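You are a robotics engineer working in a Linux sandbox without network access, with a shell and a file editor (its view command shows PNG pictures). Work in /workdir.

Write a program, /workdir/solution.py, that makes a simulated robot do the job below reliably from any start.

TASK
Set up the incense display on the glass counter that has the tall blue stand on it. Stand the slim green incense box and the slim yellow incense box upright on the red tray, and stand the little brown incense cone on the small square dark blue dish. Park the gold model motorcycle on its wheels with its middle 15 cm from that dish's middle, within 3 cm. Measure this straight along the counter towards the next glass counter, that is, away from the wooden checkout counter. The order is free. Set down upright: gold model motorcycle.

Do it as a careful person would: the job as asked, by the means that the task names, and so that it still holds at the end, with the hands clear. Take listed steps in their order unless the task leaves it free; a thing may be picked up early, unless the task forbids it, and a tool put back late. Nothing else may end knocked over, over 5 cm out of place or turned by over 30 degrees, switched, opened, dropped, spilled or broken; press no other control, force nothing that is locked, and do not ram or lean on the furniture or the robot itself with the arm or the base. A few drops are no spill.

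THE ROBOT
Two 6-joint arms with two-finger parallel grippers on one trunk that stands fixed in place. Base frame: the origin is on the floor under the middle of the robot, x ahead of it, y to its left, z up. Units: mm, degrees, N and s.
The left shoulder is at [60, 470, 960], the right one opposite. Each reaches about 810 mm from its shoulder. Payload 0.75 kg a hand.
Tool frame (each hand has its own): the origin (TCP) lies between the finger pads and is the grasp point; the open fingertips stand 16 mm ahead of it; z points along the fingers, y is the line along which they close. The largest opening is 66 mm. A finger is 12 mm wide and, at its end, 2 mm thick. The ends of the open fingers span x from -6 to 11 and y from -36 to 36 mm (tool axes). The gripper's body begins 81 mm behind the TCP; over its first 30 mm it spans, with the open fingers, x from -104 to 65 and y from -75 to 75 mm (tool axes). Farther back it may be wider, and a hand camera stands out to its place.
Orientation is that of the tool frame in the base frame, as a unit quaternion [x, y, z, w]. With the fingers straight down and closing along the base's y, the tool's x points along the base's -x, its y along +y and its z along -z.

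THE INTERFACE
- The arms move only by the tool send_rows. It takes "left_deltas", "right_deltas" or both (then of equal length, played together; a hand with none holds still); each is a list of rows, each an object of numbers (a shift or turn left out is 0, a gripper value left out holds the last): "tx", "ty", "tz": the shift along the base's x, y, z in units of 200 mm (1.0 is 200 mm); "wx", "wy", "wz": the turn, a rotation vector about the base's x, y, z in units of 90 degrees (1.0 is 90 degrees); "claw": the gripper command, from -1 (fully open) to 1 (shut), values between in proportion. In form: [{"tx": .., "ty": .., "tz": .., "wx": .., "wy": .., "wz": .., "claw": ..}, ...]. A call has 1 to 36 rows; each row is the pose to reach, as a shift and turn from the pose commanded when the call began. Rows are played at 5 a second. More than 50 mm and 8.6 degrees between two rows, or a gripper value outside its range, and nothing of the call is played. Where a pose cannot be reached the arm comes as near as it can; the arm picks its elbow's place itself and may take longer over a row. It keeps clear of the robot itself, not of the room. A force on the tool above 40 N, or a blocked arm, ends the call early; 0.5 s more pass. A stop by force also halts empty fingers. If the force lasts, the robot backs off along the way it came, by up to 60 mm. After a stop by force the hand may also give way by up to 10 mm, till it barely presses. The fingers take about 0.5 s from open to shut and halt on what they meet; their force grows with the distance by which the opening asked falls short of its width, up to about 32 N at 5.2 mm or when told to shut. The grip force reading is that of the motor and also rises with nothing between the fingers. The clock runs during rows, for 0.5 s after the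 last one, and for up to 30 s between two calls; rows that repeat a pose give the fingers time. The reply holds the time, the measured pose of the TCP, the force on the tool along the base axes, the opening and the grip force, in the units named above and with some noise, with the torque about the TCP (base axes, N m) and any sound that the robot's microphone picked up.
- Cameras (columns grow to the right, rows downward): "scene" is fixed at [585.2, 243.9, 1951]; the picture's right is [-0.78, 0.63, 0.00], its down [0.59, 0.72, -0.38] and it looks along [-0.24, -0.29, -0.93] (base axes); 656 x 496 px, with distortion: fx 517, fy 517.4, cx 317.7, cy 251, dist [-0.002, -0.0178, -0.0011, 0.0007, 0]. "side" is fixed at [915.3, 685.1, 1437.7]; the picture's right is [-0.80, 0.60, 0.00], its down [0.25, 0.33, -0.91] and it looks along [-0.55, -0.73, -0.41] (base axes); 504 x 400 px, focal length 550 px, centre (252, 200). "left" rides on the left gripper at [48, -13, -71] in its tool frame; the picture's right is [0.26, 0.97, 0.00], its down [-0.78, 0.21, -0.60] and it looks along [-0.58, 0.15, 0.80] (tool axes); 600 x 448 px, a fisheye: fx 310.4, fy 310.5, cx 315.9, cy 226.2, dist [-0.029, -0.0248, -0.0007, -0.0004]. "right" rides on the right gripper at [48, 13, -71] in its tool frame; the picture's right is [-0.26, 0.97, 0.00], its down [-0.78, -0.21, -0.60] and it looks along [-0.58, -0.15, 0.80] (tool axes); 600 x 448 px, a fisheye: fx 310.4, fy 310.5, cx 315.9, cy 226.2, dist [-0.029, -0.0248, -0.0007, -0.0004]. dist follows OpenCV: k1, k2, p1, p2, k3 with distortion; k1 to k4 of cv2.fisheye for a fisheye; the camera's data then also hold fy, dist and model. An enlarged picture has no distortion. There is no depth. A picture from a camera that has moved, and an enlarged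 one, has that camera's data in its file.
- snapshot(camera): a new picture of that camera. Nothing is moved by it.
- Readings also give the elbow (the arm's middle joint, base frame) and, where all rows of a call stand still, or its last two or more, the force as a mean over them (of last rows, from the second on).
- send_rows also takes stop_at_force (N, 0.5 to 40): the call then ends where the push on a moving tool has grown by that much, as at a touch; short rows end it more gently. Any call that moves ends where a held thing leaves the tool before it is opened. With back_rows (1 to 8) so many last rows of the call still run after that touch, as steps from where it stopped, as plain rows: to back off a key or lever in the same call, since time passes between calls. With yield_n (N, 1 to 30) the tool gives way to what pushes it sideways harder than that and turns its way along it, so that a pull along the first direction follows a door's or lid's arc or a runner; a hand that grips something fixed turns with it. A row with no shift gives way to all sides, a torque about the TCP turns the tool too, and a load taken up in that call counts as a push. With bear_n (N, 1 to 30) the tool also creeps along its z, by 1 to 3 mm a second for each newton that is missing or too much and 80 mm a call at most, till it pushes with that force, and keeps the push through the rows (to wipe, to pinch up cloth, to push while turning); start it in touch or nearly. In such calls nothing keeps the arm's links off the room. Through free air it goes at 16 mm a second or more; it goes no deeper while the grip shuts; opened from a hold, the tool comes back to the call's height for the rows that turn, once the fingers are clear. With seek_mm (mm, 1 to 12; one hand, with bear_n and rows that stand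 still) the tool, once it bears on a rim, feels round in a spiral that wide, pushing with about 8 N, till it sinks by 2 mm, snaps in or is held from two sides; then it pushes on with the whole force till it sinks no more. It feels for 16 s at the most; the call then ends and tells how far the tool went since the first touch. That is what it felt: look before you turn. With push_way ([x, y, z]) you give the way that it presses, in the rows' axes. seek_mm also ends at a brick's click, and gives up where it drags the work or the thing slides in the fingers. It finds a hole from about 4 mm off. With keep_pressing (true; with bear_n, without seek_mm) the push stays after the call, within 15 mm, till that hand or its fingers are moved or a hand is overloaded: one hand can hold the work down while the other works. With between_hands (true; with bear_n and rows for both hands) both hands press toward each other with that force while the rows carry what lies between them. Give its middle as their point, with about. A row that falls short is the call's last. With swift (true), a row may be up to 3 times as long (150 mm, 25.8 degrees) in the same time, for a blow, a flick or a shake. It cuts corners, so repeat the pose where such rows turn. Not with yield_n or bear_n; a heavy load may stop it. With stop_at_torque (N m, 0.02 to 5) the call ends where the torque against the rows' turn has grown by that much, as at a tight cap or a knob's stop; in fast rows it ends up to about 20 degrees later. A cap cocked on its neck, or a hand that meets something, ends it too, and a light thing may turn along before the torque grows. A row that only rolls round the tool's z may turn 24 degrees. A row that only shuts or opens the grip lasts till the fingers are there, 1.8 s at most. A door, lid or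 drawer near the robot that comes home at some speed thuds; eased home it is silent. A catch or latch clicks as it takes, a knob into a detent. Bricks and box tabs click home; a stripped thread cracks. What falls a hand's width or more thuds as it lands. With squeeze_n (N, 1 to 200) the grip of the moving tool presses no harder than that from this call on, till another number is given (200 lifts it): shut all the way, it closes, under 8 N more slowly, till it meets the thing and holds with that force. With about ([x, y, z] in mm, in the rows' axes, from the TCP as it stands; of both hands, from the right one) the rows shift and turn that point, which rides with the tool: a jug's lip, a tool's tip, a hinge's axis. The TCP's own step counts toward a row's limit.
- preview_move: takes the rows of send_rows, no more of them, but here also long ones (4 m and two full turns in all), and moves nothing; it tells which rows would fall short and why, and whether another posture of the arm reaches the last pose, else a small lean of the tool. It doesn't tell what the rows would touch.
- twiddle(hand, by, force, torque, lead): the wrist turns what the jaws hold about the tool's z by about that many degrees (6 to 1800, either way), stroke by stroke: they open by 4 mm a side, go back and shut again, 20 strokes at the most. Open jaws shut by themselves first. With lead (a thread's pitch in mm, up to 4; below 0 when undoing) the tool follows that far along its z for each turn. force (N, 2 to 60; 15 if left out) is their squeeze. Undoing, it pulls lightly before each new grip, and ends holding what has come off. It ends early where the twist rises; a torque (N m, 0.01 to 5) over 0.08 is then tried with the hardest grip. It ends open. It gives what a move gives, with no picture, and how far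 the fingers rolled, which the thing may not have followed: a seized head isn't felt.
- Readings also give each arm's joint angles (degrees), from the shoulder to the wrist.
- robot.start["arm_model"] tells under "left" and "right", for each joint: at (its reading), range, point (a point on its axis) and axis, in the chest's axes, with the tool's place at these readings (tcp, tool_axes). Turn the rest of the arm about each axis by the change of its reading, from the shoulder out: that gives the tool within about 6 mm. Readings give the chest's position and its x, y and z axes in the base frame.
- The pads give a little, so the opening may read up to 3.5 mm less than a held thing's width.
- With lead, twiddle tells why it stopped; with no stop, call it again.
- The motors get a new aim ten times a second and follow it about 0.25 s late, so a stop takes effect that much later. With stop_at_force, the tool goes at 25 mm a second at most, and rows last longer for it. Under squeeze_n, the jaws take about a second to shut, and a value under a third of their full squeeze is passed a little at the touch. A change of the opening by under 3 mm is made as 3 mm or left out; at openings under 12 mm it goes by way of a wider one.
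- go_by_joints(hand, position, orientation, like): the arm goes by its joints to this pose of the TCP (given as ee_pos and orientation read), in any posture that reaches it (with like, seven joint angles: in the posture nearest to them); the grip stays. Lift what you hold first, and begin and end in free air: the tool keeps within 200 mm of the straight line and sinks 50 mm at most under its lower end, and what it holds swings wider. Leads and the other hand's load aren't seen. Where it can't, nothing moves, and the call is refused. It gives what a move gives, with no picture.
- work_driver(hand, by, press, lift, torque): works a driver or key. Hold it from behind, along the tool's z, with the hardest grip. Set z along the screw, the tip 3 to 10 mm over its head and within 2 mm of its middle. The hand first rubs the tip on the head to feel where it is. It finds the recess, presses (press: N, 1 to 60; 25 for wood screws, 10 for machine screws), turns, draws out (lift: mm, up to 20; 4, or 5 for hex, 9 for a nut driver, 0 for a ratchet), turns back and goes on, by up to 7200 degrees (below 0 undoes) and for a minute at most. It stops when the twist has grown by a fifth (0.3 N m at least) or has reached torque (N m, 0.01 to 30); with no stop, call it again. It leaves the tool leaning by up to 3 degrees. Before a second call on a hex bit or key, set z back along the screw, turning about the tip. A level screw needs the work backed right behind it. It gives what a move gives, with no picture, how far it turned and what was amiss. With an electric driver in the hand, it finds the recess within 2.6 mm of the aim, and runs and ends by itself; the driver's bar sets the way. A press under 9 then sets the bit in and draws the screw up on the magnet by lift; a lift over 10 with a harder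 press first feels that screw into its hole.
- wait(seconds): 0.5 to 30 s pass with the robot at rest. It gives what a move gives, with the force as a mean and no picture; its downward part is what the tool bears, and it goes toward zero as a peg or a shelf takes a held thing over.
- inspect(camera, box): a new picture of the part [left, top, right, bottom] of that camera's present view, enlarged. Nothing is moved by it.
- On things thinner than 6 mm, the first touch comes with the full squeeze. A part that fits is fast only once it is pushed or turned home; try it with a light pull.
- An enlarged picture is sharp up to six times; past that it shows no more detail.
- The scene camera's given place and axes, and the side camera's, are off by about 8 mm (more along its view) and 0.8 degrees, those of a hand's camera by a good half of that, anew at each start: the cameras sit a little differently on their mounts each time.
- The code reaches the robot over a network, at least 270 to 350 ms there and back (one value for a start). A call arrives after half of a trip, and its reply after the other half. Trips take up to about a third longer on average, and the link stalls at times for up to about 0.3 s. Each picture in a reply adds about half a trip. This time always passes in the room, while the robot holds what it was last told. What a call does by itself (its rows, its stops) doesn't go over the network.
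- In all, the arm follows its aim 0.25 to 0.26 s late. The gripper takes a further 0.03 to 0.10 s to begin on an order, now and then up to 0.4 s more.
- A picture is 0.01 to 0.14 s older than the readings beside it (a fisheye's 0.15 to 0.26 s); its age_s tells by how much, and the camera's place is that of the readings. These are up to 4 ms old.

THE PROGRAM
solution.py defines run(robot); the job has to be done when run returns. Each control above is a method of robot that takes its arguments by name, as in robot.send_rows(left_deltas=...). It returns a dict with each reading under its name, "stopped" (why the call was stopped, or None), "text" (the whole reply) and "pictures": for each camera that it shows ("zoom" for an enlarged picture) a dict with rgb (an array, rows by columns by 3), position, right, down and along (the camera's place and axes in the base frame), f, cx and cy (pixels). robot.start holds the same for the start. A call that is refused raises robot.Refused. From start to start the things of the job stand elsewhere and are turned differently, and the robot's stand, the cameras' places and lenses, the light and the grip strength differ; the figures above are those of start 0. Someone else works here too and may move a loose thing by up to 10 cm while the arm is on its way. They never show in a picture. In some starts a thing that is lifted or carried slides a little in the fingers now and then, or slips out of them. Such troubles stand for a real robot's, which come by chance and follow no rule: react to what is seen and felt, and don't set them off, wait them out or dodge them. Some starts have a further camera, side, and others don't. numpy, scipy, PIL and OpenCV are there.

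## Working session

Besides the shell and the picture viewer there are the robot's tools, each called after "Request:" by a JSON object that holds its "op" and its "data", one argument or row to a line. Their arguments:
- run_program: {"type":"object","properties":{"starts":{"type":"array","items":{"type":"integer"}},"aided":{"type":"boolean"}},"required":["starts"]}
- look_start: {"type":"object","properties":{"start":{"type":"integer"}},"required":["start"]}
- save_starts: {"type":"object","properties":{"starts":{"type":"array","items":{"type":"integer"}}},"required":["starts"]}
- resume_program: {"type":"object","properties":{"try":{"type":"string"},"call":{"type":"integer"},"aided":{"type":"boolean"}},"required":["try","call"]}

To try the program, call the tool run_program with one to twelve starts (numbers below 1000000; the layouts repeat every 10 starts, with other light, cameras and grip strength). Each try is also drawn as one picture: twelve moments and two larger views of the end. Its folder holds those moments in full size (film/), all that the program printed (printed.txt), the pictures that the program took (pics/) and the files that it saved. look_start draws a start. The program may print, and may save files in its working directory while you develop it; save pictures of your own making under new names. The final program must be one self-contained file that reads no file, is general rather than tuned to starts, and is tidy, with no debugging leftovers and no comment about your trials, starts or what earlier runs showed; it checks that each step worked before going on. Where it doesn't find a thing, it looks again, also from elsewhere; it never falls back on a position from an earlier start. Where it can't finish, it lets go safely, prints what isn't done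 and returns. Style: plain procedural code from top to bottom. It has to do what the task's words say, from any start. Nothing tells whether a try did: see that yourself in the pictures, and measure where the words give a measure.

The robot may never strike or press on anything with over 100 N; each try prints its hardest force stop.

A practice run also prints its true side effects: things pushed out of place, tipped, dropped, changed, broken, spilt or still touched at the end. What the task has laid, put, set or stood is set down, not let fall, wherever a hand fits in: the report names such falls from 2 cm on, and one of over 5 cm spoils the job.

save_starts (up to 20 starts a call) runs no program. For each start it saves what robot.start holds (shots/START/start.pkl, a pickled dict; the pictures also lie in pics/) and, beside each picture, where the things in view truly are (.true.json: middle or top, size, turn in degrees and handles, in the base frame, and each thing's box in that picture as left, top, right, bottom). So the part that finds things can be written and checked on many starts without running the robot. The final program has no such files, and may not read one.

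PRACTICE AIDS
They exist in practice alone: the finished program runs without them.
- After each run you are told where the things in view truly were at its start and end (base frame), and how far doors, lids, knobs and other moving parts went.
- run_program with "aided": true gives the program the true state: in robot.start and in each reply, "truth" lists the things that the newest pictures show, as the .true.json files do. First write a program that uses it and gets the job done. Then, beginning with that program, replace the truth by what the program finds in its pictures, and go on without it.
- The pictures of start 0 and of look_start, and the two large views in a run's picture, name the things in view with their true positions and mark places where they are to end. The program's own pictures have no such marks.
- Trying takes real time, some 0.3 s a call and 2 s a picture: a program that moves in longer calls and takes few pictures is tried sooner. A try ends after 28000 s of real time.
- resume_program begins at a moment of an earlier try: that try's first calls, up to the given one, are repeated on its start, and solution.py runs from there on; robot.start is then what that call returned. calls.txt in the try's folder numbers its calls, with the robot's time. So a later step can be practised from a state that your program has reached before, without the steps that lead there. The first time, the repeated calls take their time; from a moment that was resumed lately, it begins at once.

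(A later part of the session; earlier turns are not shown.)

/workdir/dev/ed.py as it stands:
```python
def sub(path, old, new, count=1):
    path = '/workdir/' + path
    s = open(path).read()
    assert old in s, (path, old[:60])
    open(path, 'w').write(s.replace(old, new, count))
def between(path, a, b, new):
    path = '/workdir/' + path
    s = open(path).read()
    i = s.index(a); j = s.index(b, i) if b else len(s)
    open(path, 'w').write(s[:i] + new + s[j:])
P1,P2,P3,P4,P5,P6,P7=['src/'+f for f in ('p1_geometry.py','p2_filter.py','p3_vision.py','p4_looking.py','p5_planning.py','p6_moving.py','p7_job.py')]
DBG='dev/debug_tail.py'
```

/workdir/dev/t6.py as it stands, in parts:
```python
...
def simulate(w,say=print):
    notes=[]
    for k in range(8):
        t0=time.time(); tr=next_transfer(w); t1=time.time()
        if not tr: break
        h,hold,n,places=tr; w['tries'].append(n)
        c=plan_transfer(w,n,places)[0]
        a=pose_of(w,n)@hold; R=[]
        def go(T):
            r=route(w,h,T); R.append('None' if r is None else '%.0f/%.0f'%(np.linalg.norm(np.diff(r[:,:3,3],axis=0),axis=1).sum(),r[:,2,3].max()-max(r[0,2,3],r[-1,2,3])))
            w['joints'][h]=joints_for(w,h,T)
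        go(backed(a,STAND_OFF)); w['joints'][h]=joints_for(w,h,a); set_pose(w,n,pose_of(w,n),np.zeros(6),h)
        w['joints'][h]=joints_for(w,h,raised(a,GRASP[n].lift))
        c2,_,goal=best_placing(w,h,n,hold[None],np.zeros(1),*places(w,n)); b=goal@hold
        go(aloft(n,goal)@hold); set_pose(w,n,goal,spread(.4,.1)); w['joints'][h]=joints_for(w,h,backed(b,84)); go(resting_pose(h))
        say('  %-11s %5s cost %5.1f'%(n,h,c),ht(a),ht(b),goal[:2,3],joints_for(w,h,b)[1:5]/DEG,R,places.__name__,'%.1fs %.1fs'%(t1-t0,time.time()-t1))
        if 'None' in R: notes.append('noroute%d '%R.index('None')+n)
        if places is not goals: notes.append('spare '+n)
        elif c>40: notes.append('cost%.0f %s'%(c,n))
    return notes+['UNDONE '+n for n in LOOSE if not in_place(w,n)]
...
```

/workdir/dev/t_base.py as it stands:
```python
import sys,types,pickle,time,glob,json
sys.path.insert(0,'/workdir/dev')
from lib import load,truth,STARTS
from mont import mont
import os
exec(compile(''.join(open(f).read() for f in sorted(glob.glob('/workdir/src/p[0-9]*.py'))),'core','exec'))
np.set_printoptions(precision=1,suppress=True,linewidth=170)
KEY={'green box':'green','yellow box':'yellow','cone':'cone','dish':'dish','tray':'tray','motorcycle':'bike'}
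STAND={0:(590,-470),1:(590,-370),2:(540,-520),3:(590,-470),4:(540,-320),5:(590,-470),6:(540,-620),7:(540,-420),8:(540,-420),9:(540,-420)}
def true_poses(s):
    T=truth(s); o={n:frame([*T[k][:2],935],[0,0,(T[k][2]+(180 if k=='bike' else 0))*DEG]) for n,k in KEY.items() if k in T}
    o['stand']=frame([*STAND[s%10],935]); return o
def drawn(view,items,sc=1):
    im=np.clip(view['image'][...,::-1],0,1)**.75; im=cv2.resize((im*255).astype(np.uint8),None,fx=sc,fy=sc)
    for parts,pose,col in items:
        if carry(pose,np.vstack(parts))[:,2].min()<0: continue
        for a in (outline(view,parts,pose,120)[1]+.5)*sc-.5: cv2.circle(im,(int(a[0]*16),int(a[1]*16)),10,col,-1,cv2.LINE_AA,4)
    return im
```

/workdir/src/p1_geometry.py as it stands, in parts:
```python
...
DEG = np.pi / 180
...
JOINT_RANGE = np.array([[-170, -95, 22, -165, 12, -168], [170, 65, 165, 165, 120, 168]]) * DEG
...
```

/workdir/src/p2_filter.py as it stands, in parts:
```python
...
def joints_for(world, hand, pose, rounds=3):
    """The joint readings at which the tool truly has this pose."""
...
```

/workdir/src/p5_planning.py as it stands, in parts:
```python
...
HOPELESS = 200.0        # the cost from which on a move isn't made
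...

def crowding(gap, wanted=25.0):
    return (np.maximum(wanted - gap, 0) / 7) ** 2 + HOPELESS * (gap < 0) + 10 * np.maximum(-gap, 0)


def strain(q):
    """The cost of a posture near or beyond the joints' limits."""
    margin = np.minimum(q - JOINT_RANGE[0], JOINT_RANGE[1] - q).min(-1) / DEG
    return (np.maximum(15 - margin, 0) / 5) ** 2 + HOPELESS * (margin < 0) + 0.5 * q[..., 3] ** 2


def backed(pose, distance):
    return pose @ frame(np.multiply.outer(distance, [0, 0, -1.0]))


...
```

```bash
cd /workdir/dev && cat > e7.py <<'EOF'
from ed import *
between(P5,'def crowding(','def backed(','''def crowding(gap, wanted=25.0):
    """The cost of a gap that is narrower than wanted."""
    return (np.maximum(wanted - gap, 0) / 7) ** 2 + 5 * np.maximum(min(wanted, 8) - gap, 0) + HOPELESS * (gap < 0)


def strain(q):
    """The cost of a posture near or beyond the joints' limits, or with the elbow nearly straight."""
    margin = np.minimum(q - JOINT_RANGE[0], JOINT_RANGE[1] - q).min(-1) / DEG
    stretch = np.maximum(STRETCHED - q[..., 2], 0) / DEG
    return (np.maximum(15 - margin, 0) / 5) ** 2 + HOPELESS * (margin < 0) + 0.5 * q[..., 3] ** 2 + (stretch / 3.5) ** 2


''')
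sub(P5,'''YAWS = ''','''STRETCHED = 62 * DEG    # with the elbow straighter than this, the joints' friction reads as a large force
YAWS = ''')
sub('dev/t6.py',"r[:,2,3].max()-max(r[0,2,3],r[-1,2,3])","joints_for(w,h,r)[:,2].min()/DEG")
sub('dev/t6.py',"        if 'None' in R:","        m=min([float(x.split('/')[1]) for x in R if x!='None'],default=99)\n        if m<50: notes.append('q%.0f %s'%(m,n))\n        if 'None' in R:")
EOF
python3 e7.py; python3 t6.py 2>&1 | cut -c1-150 | tail -60
```

```text
layout 0
  yellow box  right cost   6.4   29/54   30/54 [ 666.6 -174. ] [32.7 63.5  8.5 30.2] ['206/104', '336/57', '517/74'] goals 1.8s 1.9s
  green box   right cost   3.0   41/42   15/42 [ 586.7 -155.6] [ 26.2  68.4 -18.5  46.8] ['368/96', '268/62', '459/74'] goals 1.0s 1.9s
  cone         left cost   0.5   -2/24  -30/24 [526. 130.] [29.5 69.5  3.4 57.2] ['314/95', '172/64', '456/69'] goals 0.2s 1.1s
  motorcycle   left cost   1.2   -0/12   -0/12 [526. 280.] [22.4 72.   5.  74.6] ['256/84', '132/68', '381/61'] goals 0.1s 1.5s
[]
layout 1
  yellow box  right cost   5.7   30/48   15/48 [ 595.3 -119.5] [ 29.6  65.6 -26.2  42.4] ['232/104', '495/59', '510/75'] goals 2.5s 2.7s
  green box   right cost   5.3   72/36   -0/36 [ 531.7 -159.3] [ 22.9  71.  -26.5  60.2] ['411/74', '154/64', '468/62'] goals 1.8s 2.7s
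  cone         left cost   1.1  -56/30    0/30 [467.  86.] [28.7 72.6 26.4 61.6] ['474/73', '155/64', '466/70'] goals 0.2s 1.1s
  motorcycle   left cost  20.7   -0/12   -0/12 [467. 236.] [15.5 77.9  6.6 76.6] ['296/72', '87/73', '349/65'] goals 0.1s 1.5s
[]
layout 2
  yellow box  right cost   4.0  -11/54   30/54 [585.6 -86.3] [ 27.5  72.3 -14.6  27.3] ['287/104', '225/67', '475/81'] goals 1.7s 2.2s
  green box   right cost   3.6   74/42   45/42 [ 594.4 -175. ] [25.6 69.4 18.9 46.5] ['426/83', '306/63', '461/75'] goals 1.0s 1.9s
  cone         left cost   1.9   32/36   15/36 [547. 150.] [33.5 66.8 34.1 63.4] ['344/81', '253/62', '494/66'] goals 0.2s 1.1s
  motorcycle   left cost  20.7   -0/18   -0/18 [547. 300.] [20.5 71.4  6.9 71.5] ['241/89', '182/67', '382/62'] goals 0.1s 1.5s
[]
layout 3
  yellow box  right cost   8.2  -31/60   30/60 [ 683.6 -165. ] [34.9 63.2 12.1 22.4] ['368/72', '301/58', '530/78'] goals 1.3s 2.0s
  green box   right cost   4.0   27/48   30/48 [ 603.9 -132.8] [27.5 69.2 -3.  35.5] ['452/81', '296/63', '475/80'] goals 0.7s 1.8s
  cone         left cost   4.6  -13/48  -15/48 [636. 131.] [37.2 65.9 27.3 33.7] ['449/91', '97/62', '539/80'] goals 0.1s 1.0s
  motorcycle   left cost   7.7   -0/30  -15/30 [636. 281.] [31.5 61.3  2.2 57.2] ['256/99', '193/57', '454/63'] goals 0.0s 1.4s
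[]
layout 4
  yellow box  right cost   5.6  -14/54   45/54 [532.4   8. ] [31.9 64.9 -0.7 29.2] ['388/86', '257/59', '636/79'] goals 3.0s 3.1s
  green box   right cost   2.7   86/54   -0/54 [ 568.5 -117.5] [ 28.6  70.4 -49.7  49.5] ['426/76', '291/65', '604/78'] goals 1.9s 2.9s
  cone         left cost   0.9   -3/30   -0/30 [549. 164.] [29.4 71.6 21.8 56.6] ['325/98', '163/67', '453/72'] goals 0.2s 1.2s
  motorcycle   left cost  20.7   -0/18   -0/18 [549. 314.] [19.8 72.4  6.4 70.9] ['279/79', '109/68', '380/63'] goals 0.1s 1.6s
[]
layout 5
  green box   right cost   6.2   -4/54   45/54 [579.5 -66.3] [29.1 69.6 16.2 28.7] ['279/104', '251/64', '489/74'] goals 1.3s 2.3s
  yellow box  right cost   1.7   -0/36   30/36 [ 564.6 -151. ] [24.8 68.1 -2.2 51.2] ['224/104', '212/61', '447/71'] goals 1.2s 2.0s
  cone         left cost   2.3  -60/36   30/36 [455. 147.] [27.3 77.3 37.3 74.1] ['408/97', '161/68', '413/69'] goals 0.3s 1.1s
  motorcycle   left cost  20.7   -0/12   -0/12 [455. 297.] [ 7.6 88.9  5.4 72.8] ['321/63', '71/79', '311/77'] goals 0.1s 1.4s
[]
layout 6
  yellow box  right cost   5.8  -42/60   30/60 [ 727.4 -322.2] [34.8 63.3 42.  31. ] ['219/104', '384/56', '505/80'] goals 1.8s 2.7s
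  green box   right cost   2.1    6/42   15/42 [ 633.4 -266.2] [23.8 72.2 -5.8 42.3] ['293/104', '140/66', '435/79'] goals 0.9s 1.7s
  cone        right cost   2.1   42/42   45/42 [ 510. -102.] [21.2 90.  10.9 27.5] ['465/86', '80/68', '433/97'] goals 0.1s 0.9s
  motorcycle   left cost  26.6   -0/48  -15/48 [510.  48.] [27.7 70.6 37.6 46.5] ['446/72', '86/61', '467/78'] goals 0.0s 1.4s
[]
layout 7
  green box   right cost   7.9   83/48   45/48 [592.8 -52.1] [36.9 53.1  9.7 42.8] ['326/104', '298/45', '527/68'] goals 1.8s 2.6s
  yellow box  right cost   4.2  -28/42   15/42 [ 589.  -159.5] [ 26.1  68.5 -18.1  46.6] ['301/84', '183/62', '495/75'] goals 0.7s 1.7s
  cone         left cost   2.7   38/36  -30/36 [599. 152.] [32.3 68.8  0.6 42.8] ['361/74', '347/64', '479/76'] goals 0.1s 1.1s
  motorcycle   left cost  21.7   -0/30   -0/30 [599. 302.] [22.9 70.9 12.1 58.5] ['232/101', '271/66', '411/69'] goals 0.0s 1.5s
['q45 green box']
layout 8
  green box   right cost   0.9   58/48   45/48 [559.1 -60.6] [28.9 66.8  9.1 36.9] ['441/96', '295/60', '487/73'] goals 3.2s 2.7s
  yellow box  right cost   1.6  -22/30   30/30 [ 514.8 -134.3] [21.9 70.5 -4.6 58. ] ['282/84', '180/63', '450/69'] goals 1.5s 2.4s
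  cone         left cost   0.7  -39/24  -30/24 [549. 151.] [30.9 67.1  1.7 58. ] ['232/104', '219/62', '453/67'] goals 0.3s 1.2s
  motorcycle   left cost   2.3   -0/18   -0/18 [549. 301.] [21.1 75.   7.  67.2] ['212/101', '173/71', '388/67'] goals 0.0s 1.6s
[]
layout 9
  cone         left cost   0.8  -42/30  -30/30 [553. 132.] [30.  70.6  3.5 49.6] ['348/100', '164/66', '464/74'] goals 2.1s 1.2s
  yellow box  right cost   8.2  -27/66    0/66 [ 649.1 -194.1] [ 29.2  76.7 -70.3  33.3] ['310/102', '264/72', '548/85'] goals 1.9s 1.9s
  green box   right cost   2.4   12/36   15/36 [ 564.7 -177.7] [ 22.8  71.2 -13.9  52.3] ['395/76', '172/64', '468/69'] goals 1.0s 2.1s
  motorcycle   left cost   2.0   -0/18   -0/18 [553. 282.] [23.4 71.3  7.6 68.8] ['260/91', '127/67', '397/64'] goals 0.1s 1.5s
[]
```

```bash
cd /workdir && wc -l src/*.py && cat src/p1_geometry.py src/p5*.py
```

```text
  229 src/p1_geometry.py
  151 src/p2_filter.py
  232 src/p3_vision.py
  290 src/p4_looking.py
  280 src/p5_planning.py
   95 src/p6_moving.py
  222 src/p7_job.py
 1499 total
"""Set up the incense display: both boxes on the tray, the cone on the dish, the motorcycle beside it.

Things are found by fitting their outlines to the pictures. One Kalman filter holds their poses
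together with the errors of the cameras and of the arms, so every look also calibrates the robot.
Lengths are in mm and angles in radians; poses are 4 x 4 matrices.
"""
import itertools
from collections import namedtuple

import cv2
import numpy as np
from scipy.spatial.transform import Rotation

DEG = np.pi / 180
GLASS = 935.0                       # height of the counter's top
FLOOR = 4.0                         # thickness of the floor of the tray and of the dish
PARKING = np.array([0.0, 150.0])    # from the dish towards the next counter, on the robot's left
HANDS = ("left", "right")
BOXES = ("green box", "yellow box")
LOOSE = BOXES + ("cone", "motorcycle")
WANTED = ("tray", "dish") + LOOSE
THINGS = ("stand",) + WANTED


# ---------------------------------------------------------------- poses

def unit(v):
    return v / (np.linalg.norm(v, axis=-1, keepdims=True) + 1e-12)


def wrap(angle):
    return (angle + np.pi) % (2 * np.pi) - np.pi


def frame(position=(0, 0, 0), turn=(0, 0, 0)):
    """Poses from positions and rotation vectors."""
    position, turn = np.broadcast_arrays(np.asarray(position, float), np.asarray(turn, float))
    pose = np.zeros(position.shape[:-1] + (4, 4))
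    pose[..., :3, :3] = Rotation.from_rotvec(turn.reshape(-1, 3).copy()).as_matrix().reshape(position.shape + (3,))
    pose[..., :3, 3] = position
    pose[..., 3, 3] = 1
    return pose


def spin(axis, angle):
    """Turns about the x (0), y (1) or z (2) axis."""
    pose = np.zeros(np.shape(angle) + (4, 4)) + np.eye(4)
    i, j = (axis + 1) % 3, (axis + 2) % 3
    pose[..., i, i] = pose[..., j, j] = np.cos(angle)
    pose[..., j, i] = np.sin(angle)
    pose[..., i, j] = -np.sin(angle)
    return pose


def invert(pose):
    return np.linalg.inv(pose)


def nudge(pose, step):
    """Shift a pose by step[:3] and turn it about its origin by step[3:], in its parent's axes."""
    moved = frame(turn=step[..., 3:]) @ pose
    moved[..., :3, 3] = pose[..., :3, 3] + step[..., :3]
    return moved


def step_between(start, end):
    """The step that nudges start to end."""
    turn = end[..., :3, :3] @ np.swapaxes(start[..., :3, :3], -1, -2)
    shift = end[..., :3, 3] - start[..., :3, 3]
    return np.concatenate([shift, Rotation.from_matrix(turn.reshape(-1, 3, 3)).as_rotvec().reshape(shift.shape)], -1)


def carry(pose, points):
    return points @ np.swapaxes(pose[..., :3, :3], -1, -2) + pose[..., None, :3, 3]


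def tilt_of(pose):
    return np.arccos(np.clip(pose[2, 2], -1, 1))


def leaning(pose, tilt):
    """A pose turned about a level axis till its z axis has that tilt."""
    return nudge(pose, np.r_[0, 0, 0, unit(np.cross([0, 0, 1], pose[:3, 2])) * (tilt - tilt_of(pose))])


def tool_pose(position, heading, tilt):
    """Fingers leaning from straight down towards the heading, closing horizontally."""
    return frame(position) @ spin(2, heading) @ spin(1, np.pi - np.asarray(tilt))


# ---------------------------------------------------------------- shapes

def block(xs, ys, zs):
    return np.array(list(itertools.product(xs, ys, zs)), float)


def rim(half_x, half_y, radius, z):
    """A level rectangle with round corners."""
    a = (np.arange(24) + 0.5) * 15 * DEG
    return np.c_[np.sign(np.cos(a)) * (half_x - radius) + radius * np.cos(a),
                 np.sign(np.sin(a)) * (half_y - radius) + radius * np.sin(a), np.full(24, z)]


def ellipsoid(centre, radii, ring=0.0):
    """An ellipsoid; with ring, the hull of a wheel of that radius with such a tyre."""
    a, b = np.mgrid[0:360:15, -90:91:30].reshape(2, -1) * DEG
    return centre + np.c_[(ring + radii[0] * np.cos(b)) * np.cos(a), radii[1] * np.sin(b),
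                          (ring + radii[2] * np.cos(b)) * np.sin(a)]


def outset(profile, half_y):
    """A flat part from its corners (x, z)."""
    return np.array([(x, y, z) for x, z in profile for y in (-half_y, half_y)], float)


BOX = [block((-19.6, 19.6), (-19.6, 19.6), (0, 140))]
SHAPE = {   # convex parts, with the origin under the middle of the foot
    "stand": [outset([(-130, 0), (130, 0), (130, 30), (-81, 350), (-130, 350)], 100)],
    "tray": [np.r_[rim(130.3, 85.3, 21.5, 17.2), rim(126.5, 81.5, 18, 0)]],
    "dish": [np.r_[rim(29.7, 29.7, 10.5, 8), rim(28, 28, 9, 0)]],
    "green box": BOX,
    "yellow box": BOX,
    "cone": [np.r_[rim(8.6, 8.6, 8.6, 0), rim(1.6, 1.6, 1.6, 30.5)]],
    "motorcycle": [block((-79.5, 79.5), (-18.6, 18.6), (0, 3.3)),
                   ellipsoid([-75.2, 0, 34.6], [7, 5.8, 7], 24.6), ellipsoid([71.2, 0, 40], [7, 5.5, 7], 30.8),
                   ellipsoid([1, 0, 81.6], [32, 14, 13]),
                   outset([(-75, 3), (71, 3), (59, 67), (35, 107), (12, 106), (-55, 66), (-75, 50)], 3)],
}
SYMMETRY = {"stand": 1, "tray": 2, "dish": 4, "green box": 4, "yellow box": 4, "cone": 24, "motorcycle": 1}
LYING = {"green box": 90 * DEG, "yellow box": 90 * DEG, "cone": 102 * DEG}     # the tilt of a thing on its side
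DETAIL = {"stand": 12, "tray": 12, "dish": 6, "green box": 6, "yellow box": 6, "cone": 2.5, "motorcycle": 4,
          "fingers": 1}             # how far a first guess of the outline may be off
SURE = {"tray": 0.6, "dish": 0.75, "green box": 0.63, "yellow box": 0.63, "cone": 0.75, "motorcycle": 0.55}
COLOUR = {  # hue and its tolerance in degrees, least saturation, least brightness
    "stand": (226, 14, 0.45, 0.05),
    "tray": (358, 11, 0.40, 0.15),
    "dish": (214, 14, 0.25, 0.04),
    "green box": (112, 30, 0.20, 0.08),
    "yellow box": (55, 12, 0.28, 0.15),
    "cone": (18, 8, 0.33, 0.06),
    "motorcycle": (37, 15, 0.52, 0.06),
}
FINGER_TIP = np.array([[9.6, 0.15, 15.1], [-0.25, -0.25, 14.2], [17.1, 16.1, -22], [-13.1, 3.2, -22]])
FINGER_ROOT = np.r_[block((-14, 18), (1, 18), [-18]), block((-24, 24), (4, 42), (-36, -66))]


def finger_parts(part, opening):
    return [(part + [0, opening / 2, 0]) * [1, side, 1] for side in (1, -1)]


def bounds(name):
    points = np.vstack(SHAPE[name])
    return points.min(0), points.max(0)


def corners_of(name, pose):
    return carry(pose, block(*zip(*bounds(name))))


def lowest(name, pose):
    return carry(pose, np.vstack(SHAPE[name]))[..., 2].min(-1)


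def nearest_twin(name, pose, like):
    """Of the poses in which a symmetric thing looks the same, the one turned most like another."""
    twins = pose @ spin(2, np.arange(SYMMETRY[name]) * 2 * np.pi / SYMMETRY[name])
    return twins[(twins[:, :3, :3] * like[:3, :3]).sum((1, 2)).argmax()]


def middle(name, pose):
    return carry(pose, np.mean(bounds(name), axis=0)[None])[..., 0, :]


def lies(name, pose):
    return name in LYING and tilt_of(pose) > 45 * DEG


# ---------------------------------------------------------------- the arms

SHOULDER = {"left": np.array([60.0, 470.0, 960.0]), "right": np.array([60.0, -470.0, 960.0])}
UPPER_ARM, FOREARM, HAND_LENGTH = np.array([59.55, 0.0, 300.0]), 300.0, 200.0
JOINT_RANGE = np.array([[-170, -95, 22, -165, 12, -168], [170, 65, 165, 165, 120, 168]]) * DEG


def forward(base, q):
    """The poses of the elbow and of the tool at joint angles q."""
    q = np.moveaxis(q, -1, 0)
    elbow = base @ spin(2, q[0]) @ spin(1, q[1]) @ frame(UPPER_ARM) @ spin(1, q[2])
    wrist = elbow @ frame((0, 0, FOREARM)) @ spin(2, q[3]) @ spin(1, q[4]) @ spin(2, q[5])
    return elbow, wrist @ frame((0, 0, HAND_LENGTH))


def inverse(hand, pose):
    """The joint angles, elbow up, at which the motors read this pose of the tool."""
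    wrist = pose[..., :3, 3] - HAND_LENGTH * pose[..., :3, 2] - SHOULDER[hand]
    upper, span = np.linalg.norm(UPPER_ARM), np.linalg.norm(wrist, axis=-1)
    swing = np.arctan2(wrist[..., 1], wrist[..., 0])
    slope = np.arccos(wrist[..., 2] / span)
    lift = slope - np.arccos(np.clip((upper ** 2 + span ** 2 - FOREARM ** 2) / (2 * upper * span), -1, 1))
    drop = slope + np.arccos(np.clip((FOREARM ** 2 + span ** 2 - upper ** 2) / (2 * FOREARM * span), -1, 1))
    lift = lift - np.arctan2(UPPER_ARM[0], UPPER_ARM[2])
    rest = spin(1, -drop) @ spin(2, -swing) @ pose
    return np.stack([swing, lift, drop - lift, np.arctan2(rest[..., 1, 2], rest[..., 0, 2]),
                     np.arccos(np.clip(rest[..., 2, 2], -1, 1)), np.arctan2(rest[..., 2, 1], -rest[..., 2, 0])], -1)


def levers(q):
    """How far the upper arm, the forearm and the hand reach out horizontally."""
    pitch = np.cumsum(q[..., [1, 2, 4]], -1) + [np.arctan2(UPPER_ARM[0], UPPER_ARM[2]), 0, 0]
    return np.moveaxis(np.sin(pitch) * [np.linalg.norm(UPPER_ARM), FOREARM, HAND_LENGTH], -1, 0)


FINGER_SPHERES = np.array([[4.7, 1.5, 11, 5.5], [3.5, 4, -2, 9], [2, 10, -20, 15], [0, 20, -48, 24]])
HAND_SPHERES = np.r_[np.c_[block((-89, -55, -20, 15, 50), (-60, -30, 0, 30, 60), [-96]), np.full(25, 15)],
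                     np.c_[block((-65, -10, 30), (-40, 40), [-130]), np.full(6, 35)],
                     [[55, -11, -81, 22], [55, 11, -81, 22], [0, 0, -165, 45]]]


def arm_spheres(hand, elbow, tool, opening):
    """Centres and radii of spheres that cover an arm, those of the fingers first."""
    spheres = np.vstack([np.c_[part, FINGER_SPHERES[:, 3]] for part in finger_parts(FINGER_SPHERES[:, :3], opening)]
                        + [HAND_SPHERES])
    joint, wrist = elbow[..., None, :3, 3], carry(tool, np.array([[0, 0, -HAND_LENGTH]]))
    forearm = joint + np.linspace(0, 1, 7)[:, None] * (wrist - joint)
    upper_arm = joint + np.linspace(0.2, 0.8, 4)[:, None] * (SHOULDER[hand] - joint)
    return (np.concatenate([carry(tool, spheres[:, :3]), forearm, upper_arm], -2),
            np.r_[spheres[:, 3], 60, 55, 48, 48, 45, 42, 42, 55, 55, 55, 55])


# ---------------------------------------------------------------- planning

Grasp = namedtuple("Grasp", "heights depth opening squeeze tilt widths lift")
GRASP = {   # things are held low and carried low, so that one that slips comes to stand between the fingers
    "green box": Grasp(heights=(82, 108), depth=8, opening=66, squeeze=8, tilt=30, widths=(33, 45), lift=40),
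    "yellow box": Grasp(heights=(82, 108), depth=8, opening=66, squeeze=8, tilt=30, widths=(33, 45), lift=40),
    "cone": Grasp(heights=(9,), depth=13, opening=40, squeeze=6, tilt=15, widths=(5, 22), lift=38),
    "motorcycle": Grasp(heights=(52, 76), depth=8, opening=66, squeeze=25, tilt=12, widths=(20, 48), lift=24),
}
BLOCKS = {name: [bounds(name)] for name in THINGS}
BLOCKS["motorcycle"] = [((-107, -19, 0), (0, 19, 68)), ((0, -19, 0), (109, 19, 78)), ((-30, -14, 0), (55, 14, 107))]
PAD_MIDDLE = 5.5        # along the tool's x
CONE_TAPER = 0.46       # loss of width for each mm of height
STAND_OFF = 120.0       # the hand comes and goes along its fingers over this distance
HOPELESS = 200.0        # the cost from which on a move isn't made
STRETCHED = 62 * DEG    # with the elbow straighter than this, the joints' friction reads as a large force
YAWS = np.arange(0, 360, 15) * DEG


def solid_block(low, high, pose=np.eye(4)):
    """A block as the pose of its middle and its half size."""
    return pose @ frame(np.add(low, high) / 2), np.subtract(high, low) / 2


def obstacles(world, names):
    return [solid_block(low, high, pose_of(world, name))
            for name in names if name in world["pose"] and not world["holder"][name] for low, high in BLOCKS[name]]


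def furniture(world):
    """The counter, and the goods that may stand on it on either side of the things of the job."""
    standing = [name for name in world["pose"] if not world["holder"][name]]
    world["left end"] = max([world["left end"]] + [pose_of(world, name)[1, 3] + 80 for name in standing])
    left = max(world["left end"], parking_spot(world)[1] + 60) if "dish" in standing else world["left end"]
    blocks = [solid_block((200, -2000, 0), (1000, 2000, GLASS)), solid_block((200, left, 0), (1000, 2000, GLASS + 72))]
    if "stand" in standing:
        blocks.append(solid_block((300, -2000, 0), (1000, pose_of(world, "stand")[1, 3] - 100, GLASS + 400)))
    return blocks


def clearance(centres, radii, blocks):
    """The smallest gap between some spheres and some blocks."""
    gap = np.full(centres.shape[:-2], 100.0)
    for pose, half in blocks:
        beyond = abs((centres - pose[:3, 3]) @ pose[:3, :3]) - half
        distance = np.sqrt((np.maximum(beyond, 0) ** 2).sum(-1)) + np.minimum(beyond.max(-1), 0)
        gap = np.minimum(gap, (distance - radii).min(-1))
    return gap


def thing_spheres(name, pose):
    """Spheres that fill a thing."""
    grids = [block(*(np.linspace(a + 8, b - 8, int((b - a) / 30) + 2) for a, b in zip(low, high)))
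             for low, high in BLOCKS[name]]
    return carry(pose, np.vstack(grids)), 8.0


def crowding(gap, wanted=25.0):
    """The cost of a gap that is narrower than wanted."""
    return (np.maximum(wanted - gap, 0) / 7) ** 2 + 5 * np.maximum(min(wanted, 8) - gap, 0) + HOPELESS * (gap < 0)


def strain(q):
    """The cost of a posture near or beyond the joints' limits, or with the elbow nearly straight."""
    margin = np.minimum(q - JOINT_RANGE[0], JOINT_RANGE[1] - q).min(-1) / DEG
    stretch = np.maximum(STRETCHED - q[..., 2], 0) / DEG
    return (np.maximum(15 - margin, 0) / 5) ** 2 + HOPELESS * (margin < 0) + 0.5 * q[..., 3] ** 2 + (stretch / 3.5) ** 2


def backed(pose, distance):
    return pose @ frame(np.multiply.outer(distance, [0, 0, -1.0]))


def raised(pose, height):
    return frame(np.multiply.outer(height, [0, 0, 1.0])) @ pose


def visit_cost(world, hand, name, tools, things, stand_off):
    """What it costs to hold a thing with each tool pose, to lift it, and to come or go empty.

    Also gives the spheres that the hand then sweeps.
    """
    stops = [backed(tools, share * stand_off) for share in (0, 0.4, 1)] + [raised(tools, GRASP[name].lift)]
    stops = np.stack(stops, 1)
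    q = joints_for(world, hand, stops, 1)
    cost = strain(q).max(1)
    fit = cost < HOPELESS
    centres, radii = arm_spheres(hand, true_links(world, hand, q[fit])[0], stops[fit], GRASP[name].opening)
    fingers = 2 * len(FINGER_SPHERES)
    tips = np.isin(np.arange(len(radii)), (0, 1, len(FINGER_SPHERES), len(FINGER_SPHERES) + 1))
    counter, *goods = furniture(world)
    others = goods + obstacles(world, [other for other in ("stand",) + LOOSE if other != name])
    ground = [counter] + obstacles(world, ("tray", "dish"))
    own = carry(invert(things[fit]), centres[:, 0, fingers:])
    cost[fit] += crowding(clearance(centres, radii, others).min(1))
    cost[fit] += crowding(clearance(centres[..., ~tips, :], radii[~tips], ground).min(1), 15)
    cost[fit] += crowding(clearance(own, radii[fingers:], [solid_block(*ends) for ends in BLOCKS[name]]), 15)
    cost[fit] += crowding(clearance(*thing_spheres(name, things[fit]), others), 35)
    swept = np.full((len(tools), 4 * len(radii), 3), 1e4)
    swept[fit] = centres.reshape(len(centres), 4 * len(radii), 3)
    return cost, (swept, np.tile(radii, 4))


def grasps(name, pose):
    """Poses of the tool, in the thing's frame, that take it as it stands or lies; and how awkward each is."""
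    grasp = GRASP[name]
    if lies(name, pose):
        lengthwise, faces, tilts = pose[:2, 2], 2, np.arange(-42, 56, 4)
    else:
        lengthwise, faces, tilts = pose[:2, 0], max(SYMMETRY[name], 2), np.arange(0, 80, 6)
    headings = np.arctan2(lengthwise[1], lengthwise[0]) + np.arange(faces) * 2 * np.pi / faces
    heading, tilt, height = block(headings, tilts, grasp.heights).T
    points = carry(pose, np.outer(height, [0, 0, 1]))
    tools = tool_pose(points, heading, tilt * DEG) @ frame((-PAD_MIDDLE, 0, -grasp.depth))
    return invert(pose) @ tools, ((tilt - grasp.tilt) / 20) ** 2 + 0.8 * (height - min(grasp.heights))


def base_of(name):
    return "tray" if name in BOXES else "dish"


def parking_spot(world):
    return pose_of(world, "dish")[:2, 3] + PARKING


def turned_poses(spots, height, costs):
    """Upright poses at each spot with every yaw, and the cost of each."""
    spots = np.c_[spots[:, :2], np.full(len(spots), height)]
    return (frame(spots)[:, None] @ spin(2, YAWS)).reshape(-1, 4, 4), np.repeat(costs, len(YAWS))


def goals(world, name):
    """Poses in which a thing would stand where it belongs, and how undesirable each is."""
    if base_of(name) not in world["pose"]:
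        return np.zeros((0, 4, 4)), np.zeros(0)
    if name in BOXES:
        spots = carry(pose_of(world, "tray"), block(np.linspace(-86, 86, 9), np.linspace(-41, 41, 5), [0]))
        return turned_poses(spots, GLASS + FLOOR, (np.maximum(55 - margin_inside(world, "tray", spots), 0) / 12) ** 2)
    if name == "cone":
        return turned_poses(pose_of(world, "dish")[None, :2, 3], GLASS + FLOOR, [0.0])
    poses, costs = turned_poses(parking_spot(world)[None], GLASS, [0.0])
    costs += 20 * np.sin(YAWS) ** 2 + 1 - np.cos(YAWS) * pose_of(world, name)[0, 0]     # across the counter
    return poses, costs + crowding(clearance(*thing_spheres(name, poses), obstacles(world, ("tray", "dish"))))


def free_spots(world, name):
    """Upright poses on the bare counter, out of the way and near both hands, and how undesirable each is."""
    spots = block(np.arange(390, 620, 30), np.arange(-300, 301, 30), [GLASS])
    poses, costs = turned_poses(spots, GLASS, np.linalg.norm(spots[:, :2] - [400, 0], axis=1) / 30)
    costs += np.linalg.norm(poses[:, :2, 3] - middle(name, pose_of(world, name))[:2], axis=1) / 60
    blocks = obstacles(world, [other for other in THINGS if other != name]) + furniture(world)[1:]
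    if "dish" in world["pose"] and name != "motorcycle":
        blocks.append(solid_block(*bounds("motorcycle"), frame([*parking_spot(world), GLASS])))
    costs += crowding(clearance(*thing_spheres(name, poses), blocks), 70) / 4
    costs += crowding(clearance(*thing_spheres(name, poses), blocks), 0)
    best = costs.argsort()[:700]
    return poses[best], costs[best]


def tilted_spots(world, name, tilts):
    """The free spots, with a thing leaning by these angles to the side that it leans to now."""
    spots, costs = free_spots(world, name)
    pose = pose_of(world, name)
    poses = spots[:, None] @ spin(2, -np.arctan2(pose[1, 2], pose[0, 2])) @ [leaning(pose, tilt) for tilt in tilts]
    poses[..., :3, 3] += spots[:, None, :3, 3] - middle(name, poses)
    poses[..., 2, 3] += GLASS - lowest(name, poses)
    return poses.reshape(-1, 4, 4), np.repeat(costs, len(tilts))


def spare_places(world, name):
    """Poses in which to stand a thing for a while; a cone that is let go leaning drops onto its base."""
    if name != "cone" or tilt_of(pose_of(world, name)) < 9 * DEG:
        return free_spots(world, name)
    poses, costs = tilted_spots(world, name, np.array([12, 18, 24]) * DEG)
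    return poses, costs + 60 * (1 - poses[:, 2, 2])


def turning_places(world, name):
    """Poses in which to lay a fallen thing with its top towards the robot, to stand it up from there."""
    if not lies(name, pose_of(world, name)):
        return np.zeros((0, 4, 4)), np.zeros(0)
    poses, costs = tilted_spots(world, name, [LYING[name]])
    return poses, costs + 40 * (1 + poses[:, 0, 2])


def best_placing(world, hand, name, holds, hold_costs, poses, pose_costs):
    """The cheapest pair of a hold and a goal, as (cost, hold, goal); a first box leaves room for the second."""
    i, j = np.indices((len(holds), len(poses))).reshape(2, -1)
    tools = poses[j] @ holds[i]
    near = strain(inverse(hand, tools)) < HOPELESS
    if not near.any():
        return np.inf, None, None
    i, j, tools = i[near], j[near], tools[near]
    cost, (swept, radii) = visit_cost(world, hand, name, tools, poses[j], 0.7 * STAND_OFF)
    cost += pose_costs[j]
    total = cost + hold_costs[i]
    if name in BOXES and not any(in_place(world, other) for other in BOXES if other != name):
        spots, spot = np.unique(poses[j, :3, 3], axis=0, return_inverse=True)
        good = np.concatenate([np.flatnonzero(spot == k)[cost[spot == k].argsort()[:4]] for k in range(len(spots))])
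        for k, place in enumerate(spots):
            first = solid_block((-25, -25, 0), (25, 25, 140), frame(place))
            apart = np.linalg.norm(poses[j[good], :3, 3] - place, axis=1)
            gap = np.minimum(clearance(swept[good], radii, [first]), apart - 60)
            total[spot == k] += min((cost[good] + crowding(gap)).min(), 40)
    best = total.argmin()
    return total[best], holds[i[best]], poses[j[best]]


def plan_transfer(world, name, places):
    """The cheapest way to bring a thing to one of some places, as (cost, hand, hold)."""
    pose = pose_of(world, name)
    holds, awkward = grasps(name, pose)
    awkward += 2 * world["tries"].count(name) * world["random"].random(len(holds))     # a new try varies the hold
    plans = [(np.inf, None, None)]
    for hand in HANDS:
        cost = awkward + visit_cost(world, hand, name, pose @ holds, np.broadcast_to(pose, holds.shape), STAND_OFF)[0]
        usable = cost < min(HOPELESS, cost.min() + 30)
        if usable.any():
            total, hold, _ = best_placing(world, hand, name, holds[usable], cost[usable], *places(world, name))
            plans.append((total, hand, hold))
    return min(plans, key=lambda plan: plan[0])


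def sweep(hand, start, end, bends, count):
    """Tool poses that swing round the shoulder from start to end, bent aside at three knots."""
    share, ends = np.linspace(0, 1, count), np.array([start, end])
    x, y, z = (ends[:, :3, 3] - SHOULDER[hand]).T
    bearings = np.arctan2(y, x)
    headings = bearings + wrap(np.arctan2(-ends[:, 0, 1], ends[:, 1, 1]) - bearings)    # within the wrist's stops
    bearing, heading, radius, height = (np.interp(share, [0, 1], pair) for pair in (bearings, headings, np.hypot(x, y), z))
    first, last = spin(2, -headings) @ ends
    poses = spin(2, heading) @ frame(turn=np.outer(share, step_between(first, last)[3:])) @ first
    poses[:, :3, 3] = SHOULDER[hand] + np.c_[radius * np.cos(bearing), radius * np.sin(bearing), height]
    knots = np.array([np.interp(share, [0, 0.2, 0.5, 0.8, 1], row) for row in np.eye(5)[1:4]]).T
    return frame(knots @ bends) @ poses


def route_costs(world, hand, poses):
    """How bad each of several ways is; what is already too close at its ends isn't held against it."""
    held, blocks = held_by(world, hand), furniture(world) + obstacles(world, THINGS)
    q = joints_for(world, hand, poses, 1)
    gap = clearance(*arm_spheres(hand, true_links(world, hand, q)[0], poses, world["opening"][hand]), blocks)
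    cost = crowding(gap - np.minimum(gap[:, :1], gap[:, -1:]).clip(max=1) + 1, 35) + strain(q)
    if held:
        seat = invert(true_tool(world, hand)) @ pose_of(world, held)
        gap = clearance(*thing_spheres(held, poses @ seat), blocks[1:])
        cost += crowding(gap - gap[:, :1].clip(max=1) + 1, 20)
    length = np.linalg.norm(np.diff(poses[..., :3, 3], axis=1), axis=2).sum(1)
    return cost.max(1) + cost.mean(1) + length / 100


def route(world, hand, end):
    """Tool poses that lead to end clear of everything, or None; what is held keeps its height."""
    start, random, best = true_tool(world, hand), world["random"], np.zeros((3, 3))
    freedom = np.array([1, 1, 0 if held_by(world, hand) else 1])
    for size in (90, 60, 40, 20, 10):
        bends = best + size * freedom * (random.normal(size=(60, 1, 3)) + 0.6 * random.normal(size=(60, 3, 3)))
        bends[0] = best
        cost = route_costs(world, hand, sweep(hand, start, end, bends, 21))
        best = bends[cost.argmin()]
    return sweep(hand, start, end, best, 101) if cost.min() < HOPELESS else None


def held_by(world, hand):
    return next((name for name, holder in world["holder"].items() if holder == hand), None)


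def in_place(world, name):
    """Whether a thing stands upright where the job wants it."""
    if name not in world["pose"] or base_of(name) not in world["pose"] or world["holder"][name]:
        return False
    pose = pose_of(world, name)
    if pose[2, 2] < 0.98:
        return False
    if name == "motorcycle":
        return np.linalg.norm(pose[:2, 3] - parking_spot(world)) < 17
    foot = SHAPE[name][0][SHAPE[name][0][:, 2] == 0]
    return margin_inside(world, base_of(name), carry(pose, foot)).min() > 2
```

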